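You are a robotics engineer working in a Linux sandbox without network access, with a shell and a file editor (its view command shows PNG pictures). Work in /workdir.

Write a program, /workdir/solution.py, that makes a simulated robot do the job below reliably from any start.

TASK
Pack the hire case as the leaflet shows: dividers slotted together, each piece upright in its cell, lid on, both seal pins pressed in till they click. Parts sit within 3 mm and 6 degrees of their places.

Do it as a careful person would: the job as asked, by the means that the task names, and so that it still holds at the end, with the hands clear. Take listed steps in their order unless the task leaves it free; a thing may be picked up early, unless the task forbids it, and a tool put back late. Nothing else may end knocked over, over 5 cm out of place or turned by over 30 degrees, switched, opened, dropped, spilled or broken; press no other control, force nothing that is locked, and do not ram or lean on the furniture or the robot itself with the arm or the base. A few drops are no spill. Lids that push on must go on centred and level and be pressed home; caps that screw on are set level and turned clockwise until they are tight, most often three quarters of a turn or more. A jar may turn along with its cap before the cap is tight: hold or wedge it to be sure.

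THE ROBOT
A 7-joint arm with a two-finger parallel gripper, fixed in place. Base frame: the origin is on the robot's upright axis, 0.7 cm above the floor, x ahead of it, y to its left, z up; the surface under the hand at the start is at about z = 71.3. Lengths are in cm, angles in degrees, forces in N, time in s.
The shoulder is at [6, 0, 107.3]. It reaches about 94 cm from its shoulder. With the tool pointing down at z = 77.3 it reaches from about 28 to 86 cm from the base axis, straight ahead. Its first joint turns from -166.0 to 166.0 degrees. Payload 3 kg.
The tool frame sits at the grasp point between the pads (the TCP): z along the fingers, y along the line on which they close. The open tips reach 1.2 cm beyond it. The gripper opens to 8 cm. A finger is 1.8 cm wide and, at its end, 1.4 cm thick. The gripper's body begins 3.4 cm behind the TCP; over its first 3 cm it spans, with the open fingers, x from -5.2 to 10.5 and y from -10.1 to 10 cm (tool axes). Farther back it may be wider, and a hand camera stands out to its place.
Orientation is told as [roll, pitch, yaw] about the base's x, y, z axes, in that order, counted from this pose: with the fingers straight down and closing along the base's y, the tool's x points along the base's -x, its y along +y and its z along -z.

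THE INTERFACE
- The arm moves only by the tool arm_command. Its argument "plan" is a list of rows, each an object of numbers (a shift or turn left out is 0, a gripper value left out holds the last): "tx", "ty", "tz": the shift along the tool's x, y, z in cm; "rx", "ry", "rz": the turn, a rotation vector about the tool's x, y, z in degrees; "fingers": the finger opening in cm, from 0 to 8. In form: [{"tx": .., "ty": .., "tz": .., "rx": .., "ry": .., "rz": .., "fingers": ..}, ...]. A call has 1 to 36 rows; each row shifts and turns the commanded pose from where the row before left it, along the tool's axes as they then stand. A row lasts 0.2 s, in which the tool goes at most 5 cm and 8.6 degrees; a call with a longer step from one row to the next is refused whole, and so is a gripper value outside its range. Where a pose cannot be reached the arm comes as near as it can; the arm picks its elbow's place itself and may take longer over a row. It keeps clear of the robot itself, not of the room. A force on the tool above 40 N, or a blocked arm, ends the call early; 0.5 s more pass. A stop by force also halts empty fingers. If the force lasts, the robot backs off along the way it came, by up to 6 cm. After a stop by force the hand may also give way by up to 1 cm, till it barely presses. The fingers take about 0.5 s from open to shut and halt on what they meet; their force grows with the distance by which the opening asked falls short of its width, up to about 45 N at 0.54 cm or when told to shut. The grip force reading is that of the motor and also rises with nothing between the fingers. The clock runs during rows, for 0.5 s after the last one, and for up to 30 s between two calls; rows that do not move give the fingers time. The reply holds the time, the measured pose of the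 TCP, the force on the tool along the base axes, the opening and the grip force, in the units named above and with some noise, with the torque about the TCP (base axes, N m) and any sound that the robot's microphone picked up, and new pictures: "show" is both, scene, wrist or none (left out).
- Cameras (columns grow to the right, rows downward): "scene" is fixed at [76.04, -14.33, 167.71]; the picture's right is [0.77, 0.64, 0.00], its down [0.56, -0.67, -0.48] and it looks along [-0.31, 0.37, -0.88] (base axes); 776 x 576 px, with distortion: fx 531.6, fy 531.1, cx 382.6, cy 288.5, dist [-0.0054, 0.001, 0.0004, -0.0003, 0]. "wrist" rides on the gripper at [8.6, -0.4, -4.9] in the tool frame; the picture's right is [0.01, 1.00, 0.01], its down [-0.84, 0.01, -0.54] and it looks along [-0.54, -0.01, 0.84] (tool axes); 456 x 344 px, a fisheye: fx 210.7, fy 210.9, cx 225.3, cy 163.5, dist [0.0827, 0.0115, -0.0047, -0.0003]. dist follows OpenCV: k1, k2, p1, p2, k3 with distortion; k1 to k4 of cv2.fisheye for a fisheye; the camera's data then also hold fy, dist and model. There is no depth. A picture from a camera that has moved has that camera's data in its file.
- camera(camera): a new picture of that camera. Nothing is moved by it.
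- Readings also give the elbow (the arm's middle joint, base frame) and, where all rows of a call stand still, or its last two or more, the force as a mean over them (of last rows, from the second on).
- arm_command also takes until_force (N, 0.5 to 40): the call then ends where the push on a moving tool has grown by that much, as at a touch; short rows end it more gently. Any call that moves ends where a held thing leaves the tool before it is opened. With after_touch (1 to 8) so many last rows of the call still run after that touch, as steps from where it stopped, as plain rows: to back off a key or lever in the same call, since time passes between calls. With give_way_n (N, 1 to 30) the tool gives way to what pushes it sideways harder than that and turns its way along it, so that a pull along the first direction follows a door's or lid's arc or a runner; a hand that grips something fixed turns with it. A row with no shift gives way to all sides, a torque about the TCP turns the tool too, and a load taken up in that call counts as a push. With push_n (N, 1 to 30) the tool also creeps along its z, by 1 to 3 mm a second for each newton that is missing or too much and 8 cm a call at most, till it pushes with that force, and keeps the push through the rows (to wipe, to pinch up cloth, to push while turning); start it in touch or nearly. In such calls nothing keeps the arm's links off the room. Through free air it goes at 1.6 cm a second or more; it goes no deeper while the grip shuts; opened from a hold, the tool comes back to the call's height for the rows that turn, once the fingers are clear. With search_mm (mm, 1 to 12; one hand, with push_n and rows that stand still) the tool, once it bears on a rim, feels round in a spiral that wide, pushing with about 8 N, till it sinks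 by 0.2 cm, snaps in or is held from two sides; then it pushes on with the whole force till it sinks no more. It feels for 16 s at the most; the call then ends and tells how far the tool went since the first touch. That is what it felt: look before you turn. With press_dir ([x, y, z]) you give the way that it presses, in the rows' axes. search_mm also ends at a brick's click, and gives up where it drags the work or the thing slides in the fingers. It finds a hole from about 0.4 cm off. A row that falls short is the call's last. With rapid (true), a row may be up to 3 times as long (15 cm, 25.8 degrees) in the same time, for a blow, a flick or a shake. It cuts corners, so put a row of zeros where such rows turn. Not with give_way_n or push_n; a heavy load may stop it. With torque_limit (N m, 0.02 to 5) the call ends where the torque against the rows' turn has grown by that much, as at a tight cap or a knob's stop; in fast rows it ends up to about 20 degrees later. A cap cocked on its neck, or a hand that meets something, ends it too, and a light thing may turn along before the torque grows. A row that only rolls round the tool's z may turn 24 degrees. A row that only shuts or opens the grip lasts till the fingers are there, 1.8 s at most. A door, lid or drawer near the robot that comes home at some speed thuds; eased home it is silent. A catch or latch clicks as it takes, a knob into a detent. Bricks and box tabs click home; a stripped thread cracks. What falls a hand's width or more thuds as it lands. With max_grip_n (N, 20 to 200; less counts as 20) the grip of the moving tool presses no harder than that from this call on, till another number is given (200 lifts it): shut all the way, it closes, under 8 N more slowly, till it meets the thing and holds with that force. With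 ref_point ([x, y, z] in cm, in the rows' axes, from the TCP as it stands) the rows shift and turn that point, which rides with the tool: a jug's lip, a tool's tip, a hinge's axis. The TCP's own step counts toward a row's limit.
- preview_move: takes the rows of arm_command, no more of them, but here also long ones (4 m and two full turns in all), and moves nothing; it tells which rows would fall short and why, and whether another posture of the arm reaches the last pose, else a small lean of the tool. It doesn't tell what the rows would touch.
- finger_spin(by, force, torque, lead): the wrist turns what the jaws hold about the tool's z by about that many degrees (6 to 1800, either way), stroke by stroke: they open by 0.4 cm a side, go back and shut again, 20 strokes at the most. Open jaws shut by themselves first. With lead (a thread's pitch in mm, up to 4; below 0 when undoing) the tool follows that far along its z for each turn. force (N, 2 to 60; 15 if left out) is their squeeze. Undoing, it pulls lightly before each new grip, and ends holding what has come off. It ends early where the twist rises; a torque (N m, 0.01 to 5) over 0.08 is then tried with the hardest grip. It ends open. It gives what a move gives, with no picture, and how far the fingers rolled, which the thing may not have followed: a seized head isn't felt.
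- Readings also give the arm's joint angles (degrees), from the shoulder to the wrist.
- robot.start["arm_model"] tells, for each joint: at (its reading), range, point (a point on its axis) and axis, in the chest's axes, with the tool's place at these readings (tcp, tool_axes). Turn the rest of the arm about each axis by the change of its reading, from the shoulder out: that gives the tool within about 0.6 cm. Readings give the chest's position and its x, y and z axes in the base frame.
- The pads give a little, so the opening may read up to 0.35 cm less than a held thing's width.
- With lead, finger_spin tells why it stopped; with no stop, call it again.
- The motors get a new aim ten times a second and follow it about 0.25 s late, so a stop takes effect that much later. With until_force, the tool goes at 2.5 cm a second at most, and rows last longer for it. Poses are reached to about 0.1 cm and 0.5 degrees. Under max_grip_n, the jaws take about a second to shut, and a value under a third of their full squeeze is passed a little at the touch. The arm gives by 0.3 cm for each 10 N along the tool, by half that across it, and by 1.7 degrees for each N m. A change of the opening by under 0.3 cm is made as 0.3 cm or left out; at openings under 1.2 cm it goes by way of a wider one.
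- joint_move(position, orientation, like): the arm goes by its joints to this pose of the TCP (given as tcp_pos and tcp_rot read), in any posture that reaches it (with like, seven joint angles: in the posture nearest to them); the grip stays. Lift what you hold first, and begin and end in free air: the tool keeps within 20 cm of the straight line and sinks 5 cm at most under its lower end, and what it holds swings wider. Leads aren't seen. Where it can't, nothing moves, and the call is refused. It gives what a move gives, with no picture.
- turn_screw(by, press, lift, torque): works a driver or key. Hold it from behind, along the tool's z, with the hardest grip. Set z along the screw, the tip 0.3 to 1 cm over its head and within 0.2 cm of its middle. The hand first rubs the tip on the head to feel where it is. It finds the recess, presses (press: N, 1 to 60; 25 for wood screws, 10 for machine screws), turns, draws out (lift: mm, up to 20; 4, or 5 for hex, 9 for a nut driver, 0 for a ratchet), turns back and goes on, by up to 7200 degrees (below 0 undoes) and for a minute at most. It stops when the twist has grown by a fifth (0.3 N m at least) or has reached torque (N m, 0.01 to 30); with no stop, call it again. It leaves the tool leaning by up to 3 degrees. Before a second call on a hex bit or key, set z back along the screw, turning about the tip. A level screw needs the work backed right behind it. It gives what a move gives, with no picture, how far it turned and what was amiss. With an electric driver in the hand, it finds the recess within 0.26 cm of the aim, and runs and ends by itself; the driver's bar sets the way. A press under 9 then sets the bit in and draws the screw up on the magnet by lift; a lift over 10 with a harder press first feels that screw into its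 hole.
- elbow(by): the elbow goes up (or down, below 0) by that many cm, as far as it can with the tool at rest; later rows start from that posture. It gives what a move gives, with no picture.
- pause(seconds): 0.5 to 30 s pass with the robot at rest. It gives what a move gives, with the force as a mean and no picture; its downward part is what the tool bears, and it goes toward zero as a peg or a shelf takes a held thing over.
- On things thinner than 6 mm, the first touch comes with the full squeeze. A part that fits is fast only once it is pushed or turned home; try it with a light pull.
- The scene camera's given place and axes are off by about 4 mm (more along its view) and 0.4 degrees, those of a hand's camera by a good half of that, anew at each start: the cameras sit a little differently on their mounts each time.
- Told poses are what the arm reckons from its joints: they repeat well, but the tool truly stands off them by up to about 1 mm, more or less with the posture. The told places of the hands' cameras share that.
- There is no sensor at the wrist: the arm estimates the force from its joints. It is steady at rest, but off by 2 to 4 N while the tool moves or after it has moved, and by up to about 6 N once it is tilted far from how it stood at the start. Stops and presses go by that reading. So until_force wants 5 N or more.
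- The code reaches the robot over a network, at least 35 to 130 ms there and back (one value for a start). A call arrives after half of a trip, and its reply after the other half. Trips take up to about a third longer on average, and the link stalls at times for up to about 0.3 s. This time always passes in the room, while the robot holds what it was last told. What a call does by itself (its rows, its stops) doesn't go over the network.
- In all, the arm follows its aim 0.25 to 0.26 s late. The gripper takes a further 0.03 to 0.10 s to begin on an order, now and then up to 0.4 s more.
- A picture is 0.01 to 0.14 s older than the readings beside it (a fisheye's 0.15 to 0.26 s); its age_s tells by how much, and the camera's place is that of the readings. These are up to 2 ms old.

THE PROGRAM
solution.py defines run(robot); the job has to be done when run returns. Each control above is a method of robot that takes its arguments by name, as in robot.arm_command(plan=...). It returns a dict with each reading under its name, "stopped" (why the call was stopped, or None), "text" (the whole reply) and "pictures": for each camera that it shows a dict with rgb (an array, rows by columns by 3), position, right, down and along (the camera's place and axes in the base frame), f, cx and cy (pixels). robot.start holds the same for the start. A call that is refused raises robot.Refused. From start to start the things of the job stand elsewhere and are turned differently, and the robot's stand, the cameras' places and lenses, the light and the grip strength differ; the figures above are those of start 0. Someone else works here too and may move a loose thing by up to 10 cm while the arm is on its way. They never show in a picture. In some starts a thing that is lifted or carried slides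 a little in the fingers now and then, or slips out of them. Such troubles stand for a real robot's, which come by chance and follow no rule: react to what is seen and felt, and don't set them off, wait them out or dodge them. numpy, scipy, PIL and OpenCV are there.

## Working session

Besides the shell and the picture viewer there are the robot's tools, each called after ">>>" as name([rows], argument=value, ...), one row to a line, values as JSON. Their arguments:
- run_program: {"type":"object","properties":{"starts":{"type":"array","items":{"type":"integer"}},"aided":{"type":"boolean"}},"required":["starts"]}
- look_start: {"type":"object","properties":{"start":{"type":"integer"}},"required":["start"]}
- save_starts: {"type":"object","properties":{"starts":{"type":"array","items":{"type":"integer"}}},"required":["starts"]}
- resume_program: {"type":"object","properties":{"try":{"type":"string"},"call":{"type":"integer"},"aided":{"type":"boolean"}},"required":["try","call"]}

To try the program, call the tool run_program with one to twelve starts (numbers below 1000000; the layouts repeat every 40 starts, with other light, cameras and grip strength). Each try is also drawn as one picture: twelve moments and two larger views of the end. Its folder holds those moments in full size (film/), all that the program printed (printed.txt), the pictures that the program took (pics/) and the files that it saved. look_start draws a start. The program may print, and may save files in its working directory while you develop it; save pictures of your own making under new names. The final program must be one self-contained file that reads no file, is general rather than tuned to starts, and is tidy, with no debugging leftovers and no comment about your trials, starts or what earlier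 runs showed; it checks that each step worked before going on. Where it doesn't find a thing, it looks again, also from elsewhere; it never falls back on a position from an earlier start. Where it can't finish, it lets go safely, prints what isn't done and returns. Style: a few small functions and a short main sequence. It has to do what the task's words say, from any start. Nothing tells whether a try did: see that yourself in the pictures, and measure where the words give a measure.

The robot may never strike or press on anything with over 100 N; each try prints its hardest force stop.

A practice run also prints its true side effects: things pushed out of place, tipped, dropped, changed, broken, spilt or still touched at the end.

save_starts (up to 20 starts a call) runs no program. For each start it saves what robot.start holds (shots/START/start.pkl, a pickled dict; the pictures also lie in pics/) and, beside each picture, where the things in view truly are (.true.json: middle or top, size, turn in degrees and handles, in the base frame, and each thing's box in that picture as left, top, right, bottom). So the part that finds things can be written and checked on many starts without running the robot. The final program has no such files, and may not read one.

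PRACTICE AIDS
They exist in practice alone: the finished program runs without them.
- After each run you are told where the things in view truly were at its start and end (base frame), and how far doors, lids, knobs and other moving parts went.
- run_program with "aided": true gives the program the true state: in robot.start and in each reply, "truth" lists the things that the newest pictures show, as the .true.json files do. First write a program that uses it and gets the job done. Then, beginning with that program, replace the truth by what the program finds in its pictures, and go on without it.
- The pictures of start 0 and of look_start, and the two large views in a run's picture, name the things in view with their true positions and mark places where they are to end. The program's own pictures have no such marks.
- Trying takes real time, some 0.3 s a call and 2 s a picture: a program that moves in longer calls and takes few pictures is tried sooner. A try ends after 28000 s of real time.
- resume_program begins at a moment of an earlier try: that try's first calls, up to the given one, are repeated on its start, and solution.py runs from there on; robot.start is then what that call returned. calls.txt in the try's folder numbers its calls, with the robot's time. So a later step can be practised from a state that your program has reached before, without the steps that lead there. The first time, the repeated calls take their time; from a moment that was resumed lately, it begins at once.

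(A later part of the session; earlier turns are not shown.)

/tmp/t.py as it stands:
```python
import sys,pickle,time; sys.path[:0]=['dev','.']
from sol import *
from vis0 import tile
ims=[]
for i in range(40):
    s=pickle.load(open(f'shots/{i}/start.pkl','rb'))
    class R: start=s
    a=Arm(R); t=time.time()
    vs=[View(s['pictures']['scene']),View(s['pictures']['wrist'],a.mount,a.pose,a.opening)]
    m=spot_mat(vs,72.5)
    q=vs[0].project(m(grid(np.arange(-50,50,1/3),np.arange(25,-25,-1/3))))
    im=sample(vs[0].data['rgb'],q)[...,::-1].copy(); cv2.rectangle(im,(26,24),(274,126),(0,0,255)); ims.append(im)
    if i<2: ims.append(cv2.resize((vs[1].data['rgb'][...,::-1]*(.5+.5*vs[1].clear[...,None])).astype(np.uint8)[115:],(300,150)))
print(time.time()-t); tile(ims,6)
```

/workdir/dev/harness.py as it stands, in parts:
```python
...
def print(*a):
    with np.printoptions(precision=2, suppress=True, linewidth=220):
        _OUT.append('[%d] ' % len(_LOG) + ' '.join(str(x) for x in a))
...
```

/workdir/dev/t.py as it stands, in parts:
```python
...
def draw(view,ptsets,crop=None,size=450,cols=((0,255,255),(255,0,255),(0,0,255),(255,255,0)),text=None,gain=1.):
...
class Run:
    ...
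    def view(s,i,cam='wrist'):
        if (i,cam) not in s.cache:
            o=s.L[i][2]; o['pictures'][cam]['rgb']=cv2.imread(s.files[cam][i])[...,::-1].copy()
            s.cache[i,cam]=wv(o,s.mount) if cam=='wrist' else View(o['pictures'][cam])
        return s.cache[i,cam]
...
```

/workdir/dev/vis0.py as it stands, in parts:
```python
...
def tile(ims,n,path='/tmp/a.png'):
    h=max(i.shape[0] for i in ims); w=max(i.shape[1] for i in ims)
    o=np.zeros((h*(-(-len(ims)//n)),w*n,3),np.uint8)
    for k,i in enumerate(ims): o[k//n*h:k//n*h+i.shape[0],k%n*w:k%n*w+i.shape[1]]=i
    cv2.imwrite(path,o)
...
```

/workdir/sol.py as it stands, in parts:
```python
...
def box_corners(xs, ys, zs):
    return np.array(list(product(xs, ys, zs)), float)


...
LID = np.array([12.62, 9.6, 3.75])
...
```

>>> run_program(starts=[1,2,7,9,11,13,15,16,17,18,20,25], aided=true)

```text
start 1: the program ran to its end; ended at 275 s after 117 calls; force stops 0; side effects: none; picture: runs/017_start1/film.png
truly, at the start (base frame, cm): long divider middle [16.4, 62.9, 75.3], turned 143.0 degrees; long divider middle [16.9, 66.2, 75.3], turned 139.0 degrees; short divider middle [11.0, 57.9, 75.3], turned 139.0 degrees; short divider middle [12.0, 60.5, 75.3], turned 139.0 degrees; short divider middle [13.6, 62.4, 75.3], turned 139.0 degrees; shot glass middle [63.7, 35.3, 76.3], turned -47.0 degrees; shot glass middle [65.4, 12.6, 75.8], turned -161.0 degrees; shot glass middle [76.7, 45.3, 75.8], turned 125.0 degrees; shot glass middle [57.8, 32.7, 76.3], turned 163.0 degrees; votive glass middle [52.4, 18.4, 76.0], turned 61.0 degrees; votive glass middle [46.0, 23.1, 75.9], turned -38.0 degrees; votive glass middle [84.5, 35.8, 75.7], turned 131.0 degrees; votive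 glass middle [64.1, 51.6, 76.2], turned -140.0 degrees; sauce pot middle [37.2, 34.4, 76.1], turned 40.0 degrees; sauce pot middle [70.8, 18.5, 75.6], turned -76.0 degrees; sauce pot middle [79.3, 29.9, 75.6], turned 146.0 degrees
truly, at the end (base frame, cm): long divider middle [43.1, 51.6, 75.6], turned 139.0 degrees; long divider middle [46.9, 56.0, 75.6], turned 139.0 degrees; short divider middle [11.7, 59.0, 76.0], turned 139.0 degrees; short divider middle [12.0, 60.5, 75.3], turned 139.0 degrees; short divider middle [13.6, 62.4, 75.3], turned 139.0 degrees; shot glass middle [63.7, 35.3, 76.3], turned -47.0 degrees; shot glass middle [68.1, 13.2, 74.9], turned -64.0 degrees; shot glass middle [76.7, 45.3, 75.8], turned 125.0 degrees; shot glass middle [57.8, 32.7, 76.3], turned 163.0 degrees; votive glass middle [52.4, 18.4, 76.0], turned 61.0 degrees; votive glass middle [84.5, 35.8, 75.7], turned 131.0 degrees; votive glass middle [64.0, 51.6, 76.2], turned -140.0 degrees; sauce pot middle [37.2, 34.4, 76.1], turned 40.0 degrees; sauce pot middle [78.5, 22.3, 74.9], turned 142.0 degrees; sauce pot middle [68.4, 32.1, 76.1], turned -84.0 degrees; case lid middle [25.5, 73.7, 76.3], turned 139.0 degrees
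cpu 15 calls 118 pics 46

start 2: the program ran to its end; ended at 278 s after 117 calls; force stops 0; side effects: hc votive0 broken; picture: runs/017_start2/film.png
truly, at the start (base frame, cm): long divider middle [17.8, 44.6, 74.3], turned 130.0 degrees; long divider middle [19.8, 46.3, 74.3], turned 130.0 degrees; short divider middle [13.6, 38.6, 74.3], turned 133.0 degrees; short divider middle [13.9, 41.3, 74.3], turned 130.0 degrees; short divider middle [15.8, 43.0, 74.3], turned 130.0 degrees; shot glass middle [44.8, 7.0, 75.3], turned -14.0 degrees; shot glass middle [59.5, 35.4, 75.0], turned -49.0 degrees; shot glass middle [67.1, 26.5, 75.0], turned -80.0 degrees; shot glass middle [69.3, 2.4, 75.3], turned 77.0 degrees; votive glass middle [45.6, -5.7, 75.0], turned -16.0 degrees; votive glass middle [61.6, 16.2, 75.2], turned -75.0 degrees; votive glass middle [37.6, 7.3, 75.2], turned -137.0 degrees; votive glass middle [76.3, -2.7, 74.7], turned 136.0 degrees; sauce pot middle [58.1, -16.2, 74.6], turned 156.0 degrees; sauce pot middle [61.0, 0.0, 75.1], turned 82.0 degrees; sauce pot middle [80.1, 10.8, 74.9], turned -31.0 degrees
truly, at the end (base frame, cm): long divider middle [48.2, 31.1, 74.7], turned 130.0 degrees; long divider middle [43.7, 27.3, 74.7], turned 130.0 degrees; short divider middle [13.6, 38.6, 74.3], turned 133.0 degrees; short divider middle [13.9, 41.3, 74.3], turned 130.0 degrees; short divider middle [17.4, 44.0, 73.8], turned 130.0 degrees; shot glass middle [44.8, 7.0, 75.3], turned -14.0 degrees; shot glass middle [59.5, 35.4, 75.0], turned -49.0 degrees; shot glass middle [67.1, 26.5, 75.0], turned -80.0 degrees; shot glass middle [70.7, 1.0, 74.4], turned 126.0 degrees; votive glass middle [61.6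, 16.2, 75.2], turned -75.0 degrees; votive glass middle [37.6, 7.3, 75.2], turned -137.0 degrees; votive glass middle [76.3, -2.7, 74.7], turned 136.0 degrees; sauce pot middle [61.2, -14.0, 73.8], turned 130.0 degrees; sauce pot middle [61.0, 0.0, 75.1], turned 82.0 degrees; sauce pot middle [80.1, 10.8, 74.9], turned -31.0 degrees; sauce pot middle [54.8, 4.6, 75.1], turned 22.0 degrees
cpu 16 calls 118 pics 46

start 7: the program ran to its end; ended at 214 s after 84 calls; force stops 0; side effects: none; picture: runs/017_start7/film.png
truly, at the start (base frame, cm): long divider middle [21.1, 47.0, 73.7], turned 131.0 degrees; long divider middle [24.5, 47.5, 73.7], turned 138.0 degrees; short divider middle [14.5, 42.6, 73.7], turned 131.0 degrees; short divider middle [17.2, 43.6, 73.7], turned 131.0 degrees; short divider middle [17.8, 46.3, 73.7], turned 135.0 degrees; shot glass middle [58.9, -9.1, 74.8], turned 27.0 degrees; shot glass middle [39.0, 14.4, 74.8], turned -95.0 degrees; shot glass middle [63.7, 17.3, 74.8], turned -55.0 degrees; shot glass middle [73.6, 27.5, 74.5], turned -119.0 degrees; votive glass middle [69.5, 4.0, 74.7], turned -163.0 degrees; votive glass middle [82.8, 9.4, 74.7], turned -173.0 degrees; votive glass middle [50.1, 5.1, 74.7], turned -59.0 degrees; votive glass middle [76.9, 5.5, 74.7], turned -146.0 degrees; sauce pot middle [59.0, 6.7, 74.6], turned 38.0 degrees; sauce pot middle [71.3, -5.6, 74.3], turned 39.0 degrees; sauce pot middle [73.5, 16.2, 74.6], turned -69.0 degrees
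truly, at the end (base frame, cm): long divider middle [21.3, 47.5, 73.9], turned 138.0 degrees; long divider middle [24.5, 47.5, 73.7], turned 138.0 degrees; short divider middle [14.5, 42.6, 73.7], turned 131.0 degrees; short divider middle [17.2, 43.6, 73.7], turned 131.0 degrees; short divider middle [17.8, 46.3, 73.7], turned 135.0 degrees; shot glass middle [57.6, -6.9, 73.7], turned -50.0 degrees; shot glass middle [39.0, 14.4, 74.8], turned -95.0 degrees; shot glass middle [63.7, 17.3, 74.8], turned -55.0 degrees; shot glass middle [73.6, 27.5, 74.5], turned -119.0 degrees; votive glass middle [69.6, 4.3, 73.9], turned 141.0 degrees; votive glass middle [82.8, 9.4, 74.7], turned -173.0 degrees; votive glass middle [50.1, 5.1, 74.7], turned -59.0 degrees; votive glass middle [76.9, 5.5, 74.7], turned -146.0 degrees; sauce pot middle [59.0, 6.7, 74.6], turned 38.0 degrees; sauce pot middle [71.3, -5.6, 74.3], turned 39.0 degrees; sauce pot middle [73.5, 16.3, 74.6], turned -70.0 degrees
cpu 16 calls 85 pics 40

start 9: the program ran to its end; ended at 221 s after 89 calls; force stops 0; side effects: hc pin1 on the floor; picture: runs/017_start9/film.png
truly, at the start (base frame, cm): long divider middle [25.9, 57.0, 73.7], turned 139.0 degrees; long divider middle [27.5, 59.0, 73.7], turned 139.0 degrees; short divider middle [19.2, 51.5, 73.7], turned -29.0 degrees; short divider middle [22.5, 53.2, 73.7], turned 139.0 degrees; short divider middle [23.3, 56.7, 73.7], turned 136.0 degrees; shot glass middle [67.1, 14.6, 74.8], turned -169.0 degrees; shot glass middle [80.5, 24.1, 74.8], turned 109.0 degrees; shot glass middle [61.0, 10.8, 74.5], turned 131.0 degrees; shot glass middle [66.7, 55.4, 74.5], turned 122.0 degrees; votive glass middle [71.7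, 9.2, 74.7], turned 46.0 degrees; votive glass middle [73.9, 37.7, 74.7], turned 61.0 degrees; votive glass middle [54.7, 16.4, 74.4], turned 41.0 degrees; votive glass middle [71.4, 24.3, 74.7], turned 158.0 degrees; sauce pot middle [53.6, 27.9, 74.6], turned 167.0 degrees; sauce pot middle [45.2, 35.9, 74.6], turned -49.0 degrees; sauce pot middle [85.5, 15.4, 74.0], turned -51.0 degrees
truly, at the end (base frame, cm): long divider middle [25.8, 57.0, 73.7], turned 139.0 degrees; long divider middle [28.2, 59.8, 74.6], turned 138.0 degrees; short divider middle [19.2, 51.5, 73.7], turned -29.0 degrees; short divider middle [22.5, 53.2, 73.7], turned 139.0 degrees; short divider middle [23.3, 56.7, 73.7], turned 136.0 degrees; shot glass middle [67.1, 14.6, 74.8], turned -169.0 degrees; shot glass middle [80.5, 24.1, 74.8], turned 109.0 degrees; shot glass middle [61.0, 10.8, 74.5], turned 131.0 degrees; shot glass middle [66.7, 55.4, 74.5], turned 122.0 degrees; votive glass middle [71.7, 9.2, 74.7], turned 46.0 degrees; votive glass middle [73.9, 37.6, 74.7], turned 62.0 degrees; votive glass middle [54.7, 16.4, 74.4], turned 41.0 degrees; votive glass middle [71.4, 24.3, 74.7], turned 158.0 degrees; sauce pot middle [54.3, 27.8, 73.8], turned 163.0 degrees; sauce pot middle [45.2, 35.9, 74.6], turned -49.0 degrees; sauce pot middle [85.5, 15.4, 74.0], turned -51.0 degrees
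cpu 15 calls 90 pics 40

start 11: the program ran to its end; ended at 155 s after 60 calls; force stops 0; side effects: none; picture: runs/017_start11/film.png
truly, at the start (base frame, cm): long divider middle [0.0, 69.1, 75.4], turned 130.0 degrees; long divider middle [2.4, 70.2, 75.4], turned 136.0 degrees; short divider middle [-6.9, 62.9, 75.4], turned 135.0 degrees; short divider middle [-3.1, 64.4, 75.4], turned -38.0 degrees; short divider middle [-1.3, 66.3, 75.4], turned 136.0 degrees; shot glass middle [7.3, 48.5, 76.5], turned -28.0 degrees; shot glass middle [26.4, 32.4, 76.5], turned -114.0 degrees; shot glass middle [58.6, 21.9, 76.2], turned 69.0 degrees; shot glass middle [64.7, 35.5, 76.5], turned -144.0 degrees; votive glass middle [33.8, 28.2, 76.4], turned -80.0 degrees; votive glass middle [48.2, 44.1, 76.4], turned -127.0 degrees; votive glass middle [50.2, 19.9, 76.4], turned -112.0 degrees; votive glass middle [59.7, 31.8, 76.4], turned 85.0 degrees; sauce pot middle [53.7, 47.4, 76.3], turned 31.0 degrees; sauce pot middle [41.1, 14.2, 76.1], turned 24.0 degrees; sauce pot middle [62.3, 42.6, 76.3], turned 14.0 degrees
truly, at the end (base frame, cm): long divider middle [33.6, 57.5, 75.8], turned 136.0 degrees; long divider middle [-3.4, 75.8, 75.4], turned 137.0 degrees; short divider middle [-6.9, 63.0, 75.4], turned 135.0 degrees; short divider middle [-3.1, 64.4, 75.4], turned -38.0 degrees; short divider middle [-1.3, 66.3, 75.4], turned 136.0 degrees; shot glass middle [7.3, 48.5, 76.5], turned -28.0 degrees; shot glass middle [26.4, 32.4, 76.5], turned -114.0 degrees; shot glass middle [58.6, 21.9, 76.2], turned 69.0 degrees; shot glass middle [64.7, 35.5, 76.5], turned -144.0 degrees; votive glass middle [33.8, 28.2, 76.4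], turned -80.0 degrees; votive glass middle [48.2, 44.1, 76.4], turned -127.0 degrees; votive glass middle [50.2, 19.9, 76.4], turned -112.0 degrees; votive glass middle [59.7, 31.8, 76.4], turned 85.0 degrees; sauce pot middle [53.7, 47.4, 76.3], turned 31.0 degrees; sauce pot middle [41.1, 14.2, 76.1], turned 24.0 degrees; sauce pot middle [62.3, 42.6, 76.3], turned 14.0 degrees
Traceback (most recent call last):
  File "solution.py", line 1684, in run
    _run(_Spy(robot))
    ~~~~^^^^^^^^^^^^^
  File "solution.py", line 1636, in run
    take_divider(bench, DIVIDER_PLACES[k][0])
    ~~~~~~~~~~~~^^^^^^^^^^^^^^^^^^^^^^^^^^^^^
  File "solution.py", line 1238, in take_divider
    grasp = choose_divider(bench, length)
  File "solution.py", line 1229, in choose_divider
    raise Trouble("no such divider stands ready")
<run_path>.Trouble: no such divider stands ready

cpu 7 calls 61 pics 27

start 13: the program ran to its end; ended at 234 s after 93 calls; force stops 0; side effects: none; picture: runs/017_start13/film.png
truly, at the start (base frame, cm): long divider middle [12.5, 67.1, 73.5], turned 140.0 degrees; long divider middle [14.1, 69.1, 73.5], turned 140.0 degrees; short divider middle [7.5, 61.3, 73.5], turned 140.0 degrees; short divider middle [9.2, 63.2, 73.5], turned 140.0 degrees; short divider middle [10.8, 65.2, 73.5], turned 140.0 degrees; shot glass middle [60.4, 21.7, 74.6], turned -47.0 degrees; shot glass middle [32.5, 35.8, 74.3], turned 94.0 degrees; shot glass middle [45.9, 72.7, 74.3], turned -108.0 degrees; shot glass middle [54.4, 30.2, 74.6], turned 50.0 degrees; votive glass middle [68.1, 21.2, 73.9], turned -135.0 degrees; votive glass middle [76.2, 46.8, 74.2], turned 5.0 degrees; votive glass middle [66.2, 40.4, 74.5], turned 158.0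 degrees; votive glass middle [58.4, 62.0, 74.2], turned 41.0 degrees; sauce pot middle [41.6, 32.0, 74.4], turned -6.0 degrees; sauce pot middle [62.1, 14.5, 73.8], turned 134.0 degrees; sauce pot middle [65.3, 56.2, 74.1], turned 90.0 degrees
truly, at the end (base frame, cm): long divider middle [13.5, 68.4, 73.1], turned 140.0 degrees; long divider middle [44.3, 59.0, 73.9], turned 140.0 degrees; short divider middle [7.5, 61.3, 73.5], turned 140.0 degrees; short divider middle [9.2, 63.2, 73.5], turned 140.0 degrees; short divider middle [10.8, 65.1, 73.5], turned 140.0 degrees; shot glass middle [32.5, 35.8, 74.3], turned 94.0 degrees; shot glass middle [45.8, 72.7, 74.3], turned -108.0 degrees; shot glass middle [53.9, 30.5, 73.7], turned -5.0 degrees; votive glass middle [72.1, 16.5, 73.9], turned -135.0 degrees; votive glass middle [76.2, 46.8, 74.2], turned 5.0 degrees; votive glass middle [66.2, 40.4, 74.5], turned 158.0 degrees; votive glass middle [58.4, 62.0, 74.2], turned 41.0 degrees; sauce pot middle [41.6, 32.0, 74.4], turned -6.0 degrees; sauce pot middle [65.3, 56.2, 74.1], turned 90.0 degrees; sauce pot middle [58.5, 42.7, 74.4], turned -149.0 degrees; case lid middle [22.1, 78.2, 74.6], turned 140.0 degrees
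cpu 15 calls 94 pics 43

start 15: the program ran to its end; ended at 252 s after 103 calls; force stops 0; side effects: none; picture: runs/017_start15/film.png
truly, at the start (base frame, cm): long divider middle [3.5, 57.1, 75.2], turned 138.0 degrees; long divider middle [5.3, 59.1, 75.2], turned 138.0 degrees; short divider middle [-1.9, 51.1, 75.2], turned 138.0 degrees; short divider middle [-0.1, 53.1, 75.2], turned 138.0 degrees; short divider middle [1.7, 55.1, 75.2], turned -42.0 degrees; shot glass middle [62.8, 20.9, 76.3], turned -31.0 degrees; shot glass middle [58.4, 11.4, 76.3], turned 125.0 degrees; shot glass middle [51.9, 18.6, 76.3], turned -135.0 degrees; shot glass middle [41.9, 58.3, 76.0], turned 176.0 degrees; votive glass middle [29.5, 22.0, 76.2], turned 155.0 degrees; votive glass middle [46.4, 24.1, 76.2], turned -72.0 degrees; votive glass middle [35.6, 16.8, 76.2], turned 131.0 degrees; votive glass middle [48.2, 4.2, 76.2], turned -38.0 degrees; sauce pot middle [44.0, 10.6, 76.1], turned -140.0 degrees; sauce pot middle [70.4, 21.6, 75.9], turned -143.0 degrees; sauce pot middle [64.7, 34.8, 76.1], turned -116.0 degrees
truly, at the end (base frame, cm): long divider middle [36.8, 47.4, 75.6], turned 138.0 degrees; long divider middle [5.1, 59.3, 76.0], turned 138.0 degrees; short divider middle [-1.9, 51.1, 75.2], turned 138.0 degrees; short divider middle [-0.1, 53.1, 75.2], turned 138.0 degrees; short divider middle [1.7, 55.1, 75.2], turned -42.0 degrees; shot glass middle [62.8, 20.9, 76.3], turned -31.0 degrees; shot glass middle [69.2, 2.3, 74.7], turned 125.0 degrees; shot glass middle [51.9, 18.6, 76.3], turned -135.0 degrees; shot glass middle [41.9, 58.3, 76.0], turned 176.0 degrees; votive glass middle [46.4, 24.1, 76.2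], turned -72.0 degrees; votive glass middle [35.6, 16.8, 76.2], turned 131.0 degrees; votive glass middle [48.2, 4.2, 76.2], turned -38.0 degrees; sauce pot middle [44.0, 10.6, 76.1], turned -140.0 degrees; sauce pot middle [70.4, 21.6, 75.9], turned -143.0 degrees; sauce pot middle [64.7, 34.9, 76.1], turned -117.0 degrees; sauce pot middle [59.3, 42.0, 75.9], turned -113.0 degrees
cpu 15 calls 104 pics 43

start 16: the program ran to its end; ended at 220 s after 89 calls; force stops 0; side effects: none; picture: runs/017_start16/film.png
truly, at the start (base frame, cm): long divider middle [23.2, 48.5, 74.9], turned 131.0 degrees; long divider middle [25.3, 49.3, 74.9], turned 134.0 degrees; short divider middle [17.4, 41.9, 74.9], turned -48.0 degrees; short divider middle [19.4, 45.2, 74.9], turned 131.0 degrees; short divider middle [21.3, 46.8, 74.9], turned 131.0 degrees; shot glass middle [76.7, 1.9, 75.6], turned -175.0 degrees; shot glass middle [34.5, 18.4, 75.6], turned -178.0 degrees; shot glass middle [50.5, -0.4, 75.6], turned -40.0 degrees; shot glass middle [74.0, 18.3, 75.9], turned -83.0 degrees; votive glass middle [66.8, -2.2, 75.8], turned 14.0 degrees; votive glass middle [52.8, 10.6, 75.8], turned 3.0 degrees; votive glass middle [65.0, 3.1, 75.8], turned 33.0 degrees; votive glass middle [65.4, 20.0, 75.8], turned -173.0 degrees; sauce pot middle [83.8, 5.6, 75.2], turned -111.0 degrees; sauce pot middle [58.3, -9.2, 75.2], turned -66.0 degrees; sauce pot middle [86.9, 13.1, 75.5], turned -48.0 degrees
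truly, at the end (base frame, cm): long divider middle [23.2, 48.5, 74.9], turned 131.0 degrees; long divider middle [25.5, 49.3, 74.6], turned 130.0 degrees; short divider middle [17.4, 41.9, 74.9], turned -48.0 degrees; short divider middle [19.4, 45.2, 74.9], turned 131.0 degrees; short divider middle [21.3, 46.8, 74.9], turned 131.0 degrees; shot glass middle [76.7, 1.9, 75.6], turned -175.0 degrees; shot glass middle [34.5, 18.4, 75.6], turned -178.0 degrees; shot glass middle [50.5, -0.4, 75.6], turned -40.0 degrees; shot glass middle [74.1, 18.3, 75.9], turned -82.0 degrees; votive glass middle [66.8, -2.2, 75.8], turned 14.0 degrees; votive glass middle [52.7, 11.0, 75.1], turned -32.0 degrees; votive glass middle [65.0, 3.1, 75.8], turned 33.0 degrees; votive glass middle [65.4, 20.0, 75.8], turned -173.0 degrees; sauce pot middle [83.9, 5.6, 75.2], turned -111.0 degrees; sauce pot middle [58.3, -9.2, 75.2], turned -66.0 degrees; sauce pot middle [86.9, 13.0, 75.5], turned -48.0 degrees
cpu 16 calls 90 pics 40

start 17: the program ran to its end; ended at 319 s after 136 calls; force stops 0; side effects: none; picture: runs/017_start17/film.png
truly, at the start (base frame, cm): long divider middle [27.9, 56.6, 75.4], turned 132.0 degrees; long divider middle [29.9, 59.8, 75.4], turned -49.0 degrees; short divider middle [21.9, 52.8, 75.4], turned 131.0 degrees; short divider middle [23.9, 54.6, 75.4], turned 131.0 degrees; short divider middle [25.9, 56.3, 75.4], turned 131.0 degrees; shot glass middle [84.9, 21.3, 76.5], turned -55.0 degrees; shot glass middle [66.5, 11.5, 76.5], turned 28.0 degrees; shot glass middle [77.0, 41.3, 76.3], turned -70.0 degrees; shot glass middle [77.8, 34.7, 76.5], turned -56.0 degrees; votive glass middle [66.1, 21.9, 76.4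], turned 31.0 degrees; votive glass middle [73.7, 19.3, 76.4], turned -27.0 degrees; votive glass middle [49.6, 20.8, 76.4], turned -30.0 degrees; votive glass middle [59.5, 17.9, 76.4], turned -145.0 degrees; sauce pot middle [68.1, -4.5, 76.0], turned -137.0 degrees; sauce pot middle [71.0, 2.8, 76.3], turned -58.0 degrees; sauce pot middle [76.7, 7.1, 76.3], turned 136.0 degrees
truly, at the end (base frame, cm): long divider middle [59.6, 44.4, 75.8], turned 131.0 degrees; long divider middle [54.9, 40.5, 75.8], turned -49.0 degrees; short divider middle [57.3, 42.5, 75.8], turned 40.0 degrees; short divider middle [24.9, 55.4, 76.1], turned 131.0 degrees; short divider middle [26.0, 56.3, 75.4], turned 131.0 degrees; shot glass middle [84.9, 21.3, 76.5], turned -55.0 degrees; shot glass middle [66.5, 11.9, 75.6], turned -49.0 degrees; shot glass middle [77.0, 41.3, 76.3], turned -70.0 degrees; shot glass middle [77.8, 34.7, 76.5], turned -56.0 degrees; votive glass middle [66.1, 21.9, 76.4], turned 31.0 degrees; votive glass middle [73.7, 19.3, 76.4], turned -27.0 degrees; votive glass middle [49.6, 20.8, 76.4], turned -30.0 degrees; votive glass middle [59.4, 18.4, 75.6], turned 155.0 degrees; sauce pot middle [67.9, -4.6, 76.0], turned -137.0 degrees; sauce pot middle [71.0, 3.0, 75.5], turned -47.0 degrees; sauce pot middle [76.7, 7.1, 76.3], turned 136.0 degrees
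cpu 16 calls 137 pics 49

start 18: the program ran to its end; ended at 334 s after 138 calls; force stops 0; side effects: none; picture: runs/017_start18/film.png
truly, at the start (base frame, cm): long divider middle [42.3, 25.4, 74.1], turned 91.0 degrees; long divider middle [44.8, 25.5, 74.1], turned 91.0 degrees; short divider middle [34.6, 25.2, 74.1], turned -89.0 degrees; short divider middle [37.2, 25.3, 74.1], turned -95.0 degrees; short divider middle [39.6, 24.4, 74.1], turned 84.0 degrees; shot glass middle [41.9, -35.7, 75.2], turned 18.0 degrees; shot glass middle [57.1, -33.2, 75.2], turned 144.0 degrees; shot glass middle [69.8, -42.6, 74.9], turned 164.0 degrees; shot glass middle [39.9, -8.7, 75.2], turned 125.0 degrees; votive glass middle [57.5, -24.9, 75.1], turned 108.0 degrees; votive glass middle [32.8, -9.3, 74.9], turned 177.0 degrees; votive glass middle [35.1, -46.6, 74.5], turned -160.0 degrees; votive glass middle [69.4, -35.3, 74.8], turned 32.0 degrees; sauce pot middle [33.4, -24.9, 74.8], turned 46.0 degrees; sauce pot middle [45.5, -24.6, 75.0], turned 47.0 degrees; sauce pot middle [37.9, 8.5, 75.0], turned 85.0 degrees
truly, at the end (base frame, cm): long divider middle [57.5, -3.8, 74.5], turned 92.0 degrees; long divider middle [51.7, -3.9, 74.5], turned 92.0 degrees; short divider middle [54.6, -3.8, 74.5], turned -178.0 degrees; short divider middle [35.1, 25.3, 73.7], turned -93.0 degrees; short divider middle [39.6, 24.4, 74.1], turned 84.0 degrees; shot glass middle [42.0, -35.6, 74.3], turned 91.0 degrees; shot glass middle [57.1, -33.2, 75.2], turned 144.0 degrees; shot glass middle [69.8, -42.6, 74.9], turned 164.0 degrees; shot glass middle [39.9, -8.7, 75.2], turned 125.0 degrees; votive glass middle [57.5, -24.9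, 75.1], turned 108.0 degrees; votive glass middle [32.8, -9.3, 74.9], turned 177.0 degrees; votive glass middle [36.0, -46.0, 73.8], turned -110.0 degrees; votive glass middle [69.4, -35.3, 74.8], turned 32.0 degrees; sauce pot middle [33.4, -24.9, 74.8], turned 45.0 degrees; sauce pot middle [45.5, -24.6, 75.0], turned 47.0 degrees; sauce pot middle [37.9, 8.6, 74.2], turned 145.0 degrees
cpu 17 calls 139 pics 49

start 20: the program ran to its end; ended at 331 s after 144 calls; force stops 0; side effects: none; picture: runs/017_start20/film.png
truly, at the start (base frame, cm): long divider middle [19.5, 50.1, 73.9], turned 132.0 degrees; long divider middle [21.4, 51.8, 73.9], turned 132.0 degrees; short divider middle [13.8, 45.1, 73.9], turned 132.0 degrees; short divider middle [15.7, 46.7, 73.9], turned 132.0 degrees; short divider middle [19.6, 47.1, 73.9], turned 134.0 degrees; shot glass middle [68.0, 34.7, 74.4], turned 17.0 degrees; shot glass middle [42.8, 6.9, 74.7], turned 15.0 degrees; shot glass middle [75.5, 3.3, 74.4], turned 99.0 degrees; shot glass middle [65.9, -5.4, 74.4], turned 35.0 degrees; votive glass middle [37.1, 14.2, 74.6], turned 169.0 degrees; votive glass middle [78.5, 22.8, 74.6], turned -161.0 degrees; votive glass middle [62.7, 11.7, 74.9], turned -172.0 degrees; votive glass middle [60.1, -10.1, 74.3], turned 40.0 degrees; sauce pot middle [82.8, 13.1, 74.6], turned 52.0 degrees; sauce pot middle [53.7, -4.6, 74.5], turned 20.0 degrees; sauce pot middle [42.2, 17.9, 74.8], turned -93.0 degrees
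truly, at the end (base frame, cm): long divider middle [45.9, 33.6, 74.3], turned 132.0 degrees; long divider middle [50.2, 37.5, 74.3], turned 132.0 degrees; short divider middle [14.8, 45.8, 74.6], turned 132.0 degrees; short divider middle [15.8, 46.8, 73.9], turned 132.0 degrees; short divider middle [48.1, 35.5, 74.3], turned 42.0 degrees; shot glass middle [68.0, 34.8, 74.4], turned 16.0 degrees; shot glass middle [42.8, 6.9, 74.7], turned 15.0 degrees; shot glass middle [75.5, 3.3, 74.4], turned 99.0 degrees; shot glass middle [65.9, -5.4, 74.4], turned 35.0 degrees; votive glass middle [37.0, 14.2, 74.6], turned 169.0 degrees; votive glass middle [78.5, 22.9, 74.6], turned -162.0 degrees; votive glass middle [62.7, 11.7, 74.9], turned -172.0 degrees; votive glass middle [60.1, -10.1, 74.3], turned 40.0 degrees; sauce pot middle [82.8, 13.1, 74.6], turned 52.0 degrees; sauce pot middle [53.7, -4.6, 74.5], turned 20.0 degrees; sauce pot middle [42.2, 17.9, 74.8], turned -93.0 degrees
cpu 16 calls 145 pics 49

start 25: the program ran to its end; ended at 238 s after 98 calls; force stops 0; side effects: none; picture: runs/017_start25/film.png
truly, at the start (base frame, cm): long divider middle [27.9, 50.0, 74.7], turned 129.0 degrees; long divider middle [30.0, 51.7, 74.7], turned 129.0 degrees; short divider middle [20.9, 43.9, 74.7], turned 125.0 degrees; short divider middle [23.8, 46.7, 74.7], turned 129.0 degrees; short divider middle [25.9, 48.4, 74.7], turned 129.0 degrees; shot glass middle [62.3, 9.2, 75.7], turned -14.0 degrees; shot glass middle [64.5, -7.5, 75.7], turned -69.0 degrees; shot glass middle [49.9, 14.8, 75.7], turned 155.0 degrees; shot glass middle [41.6, 20.4, 75.7], turned -24.0 degrees; votive glass middle [80.7, -1.3, 75.4],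 turned -59.0 degrees; votive glass middle [72.3, 13.4, 75.6], turned 104.0 degrees; votive glass middle [79.4, 28.0, 75.4], turned -1.0 degrees; votive glass middle [87.5, 6.8, 75.6], turned 149.0 degrees; sauce pot middle [76.9, 4.7, 75.5], turned 46.0 degrees; sauce pot middle [73.9, -7.4, 75.2], turned -21.0 degrees; sauce pot middle [56.6, 3.6, 75.5], turned 169.0 degrees
truly, at the end (base frame, cm): long divider middle [58.9, 35.3, 75.0], turned 129.0 degrees; long divider middle [27.6, 49.7, 74.4], turned 129.0 degrees; short divider middle [20.9, 43.9, 74.7], turned 125.0 degrees; short divider middle [23.8, 46.7, 74.7], turned 129.0 degrees; short divider middle [25.9, 48.4, 74.7], turned 129.0 degrees; shot glass middle [62.3, 9.2, 75.7], turned -14.0 degrees; shot glass middle [64.5, -7.5, 75.7], turned -69.0 degrees; shot glass middle [49.9, 14.8, 75.7], turned 155.0 degrees; shot glass middle [26.9, 29.8, 2.2], turned -85.0 degrees; votive glass middle [80.7, -1.3, 75.4], turned -59.0 degrees; votive glass middle [71.9, 13.8, 74.9], turned 150.0 degrees; votive glass middle [79.4, 28.0, 75.4], turned -1.0 degrees; votive glass middle [87.5, 6.8, 75.6], turned 149.0 degrees; sauce pot middle [76.9, 4.7, 75.5], turned 46.0 degrees; sauce pot middle [73.9, -7.4, 75.2], turned -21.0 degrees; sauce pot middle [56.4, 4.0, 74.8], turned 137.0 degrees
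cpu 15 calls 99 pics 43
```

```bash
cd /workdir
cat >> dev/t.py <<'E'
def mark(r,word):
    import re
    m=re.search(r'\[(\d+)\] '+word,open(r.path+'/out.txt').read()); return int(m.group(1)) if m else None
def runs(g): return [Run(p[len('/workdir/runs/'):]) for p in sorted(glob.glob('/workdir/runs/'+g),key=lambda p:(p.split('/')[-1][:3],int(p.split('start')[-1].split('_')[0])))]
E
cat > /tmp/a.py <<'E'
exec(open('dev/t.py').read())
ims=[]
for r in runs('017*'):
    i=mark(r,'DROP')
    if i is None: continue
    js=[j for j in r.idx if j>=i][:7]
    for j in (js[1],js[3],js[5]):
        ims.append(draw(r.view(j),[],crop=r.case(box_corners((-40,-19),(-20,-8),(2,2))),size=315,text='%d %d'%(r.k,j),gain=1.3))
tile(ims,6)
E
python3 /tmp/a.py; grep -h "DROP\|TROUBLE" runs/017*/out.txt | cut -c1-80 | tr '\n' ';'
```

```text
[68] DROP 2 6.6592651807860905;[49] DROP 1 7.410838933492528;[67] TROUBLE something is in the hand's way;[49] DROP 1 2.6534180534918828;[91] TROUBLE a pose is out of reach;[30] DROP 0 2.361030450392679;[62] TROUBLE a pose is out of reach;[77] TROUBLE a pose is out of reach;[87] DROP 3 3.50129273353003;[87] DROP 3 5.963535636732793;[68] DROP 2 2.6659469268738567;[87] DROP 3 3.9764378603653676;[109] TROUBLE a pose is out of reach;[124] TROUBLE a pose is out of reach;[136] TROUBLE the fingers missed;[49] DROP 1 5.7748530696966895;[30] DROP 0 2.7970603182392275;[72] TROUBLE a pose is out of reach;[30] DROP 0 6.96706009862266;[52] TROUBLE a pose is out of reach;[67] TROUBLE a pose is out of reach;
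```

View /tmp/a.png

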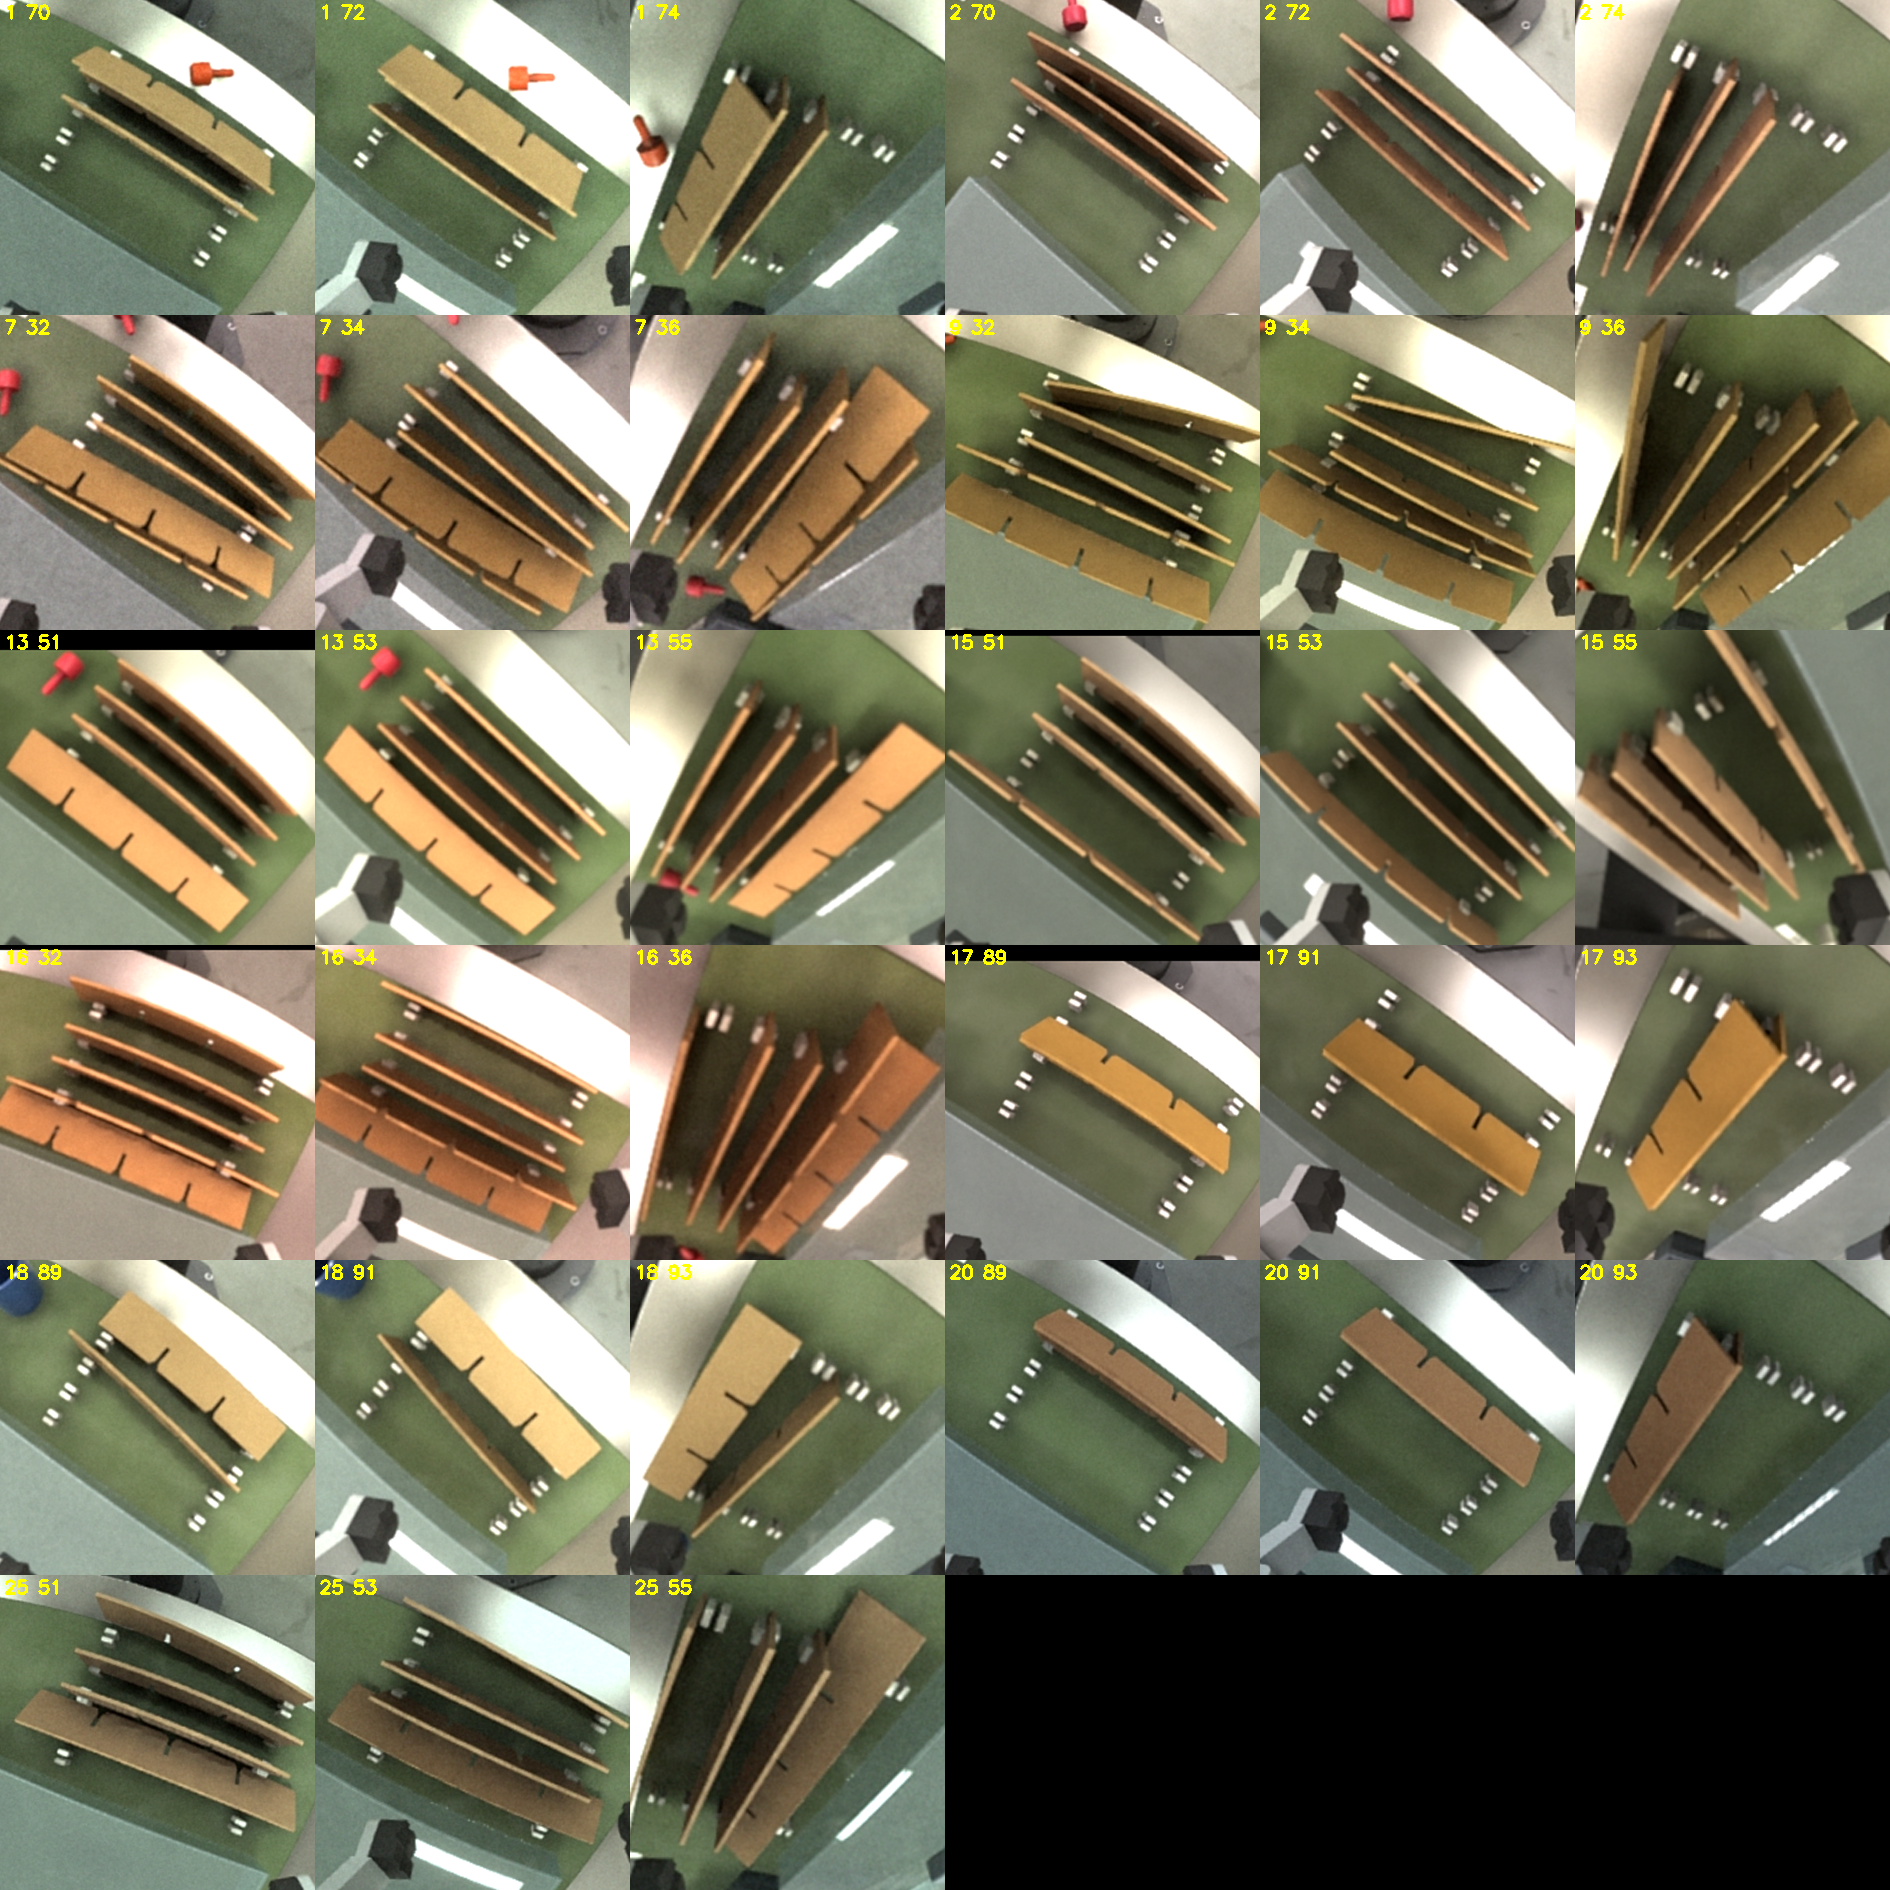

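```bash
cd /workdir
cat > /tmp/a.py <<'E'
exec(open('dev/t.py').read())
ims=[]
def brown(v):
    c=cv2.GaussianBlur(v.colour,(0,0),.7)
    lin=np.log(np.maximum(np.exp(c)-6,1))
    a=lin@np.float32([1,-.8,-.2]); ok=v.clear>0
    ref=np.median(a[325:340,180:280]); ref2=np.percentile(a[ok],70)
    print(round(float(ref),2),round(float(ref2),2),end=' | ')
    return a-ref
for r in runs('017*'):
    i=mark(r,'DROP') or 56
    js=[j for j in r.idx if j>=i][:7]
    v=r.view(js[2]); b=brown(v)
    ims+=[v.data['rgb'][:300,70:390,::-1],cv2.applyColorMap(np.uint8(np.clip(b*320+96,0,255)),cv2.COLORMAP_JET)[:300,70:390]]
tile(ims,6)
E
python3 /tmp/a.py
```

```text
-0.12 -0.03 | -0.03 0.05 | 0.1 0.11 | -0.02 0.08 | 0.07 0.08 | 0.03 0.05 | 0.07 0.05 | 0.16 0.19 | 0.07 0.08 | 0.06 0.01 | -0.12 -0.04 | -0.13 -0.04 | 
```

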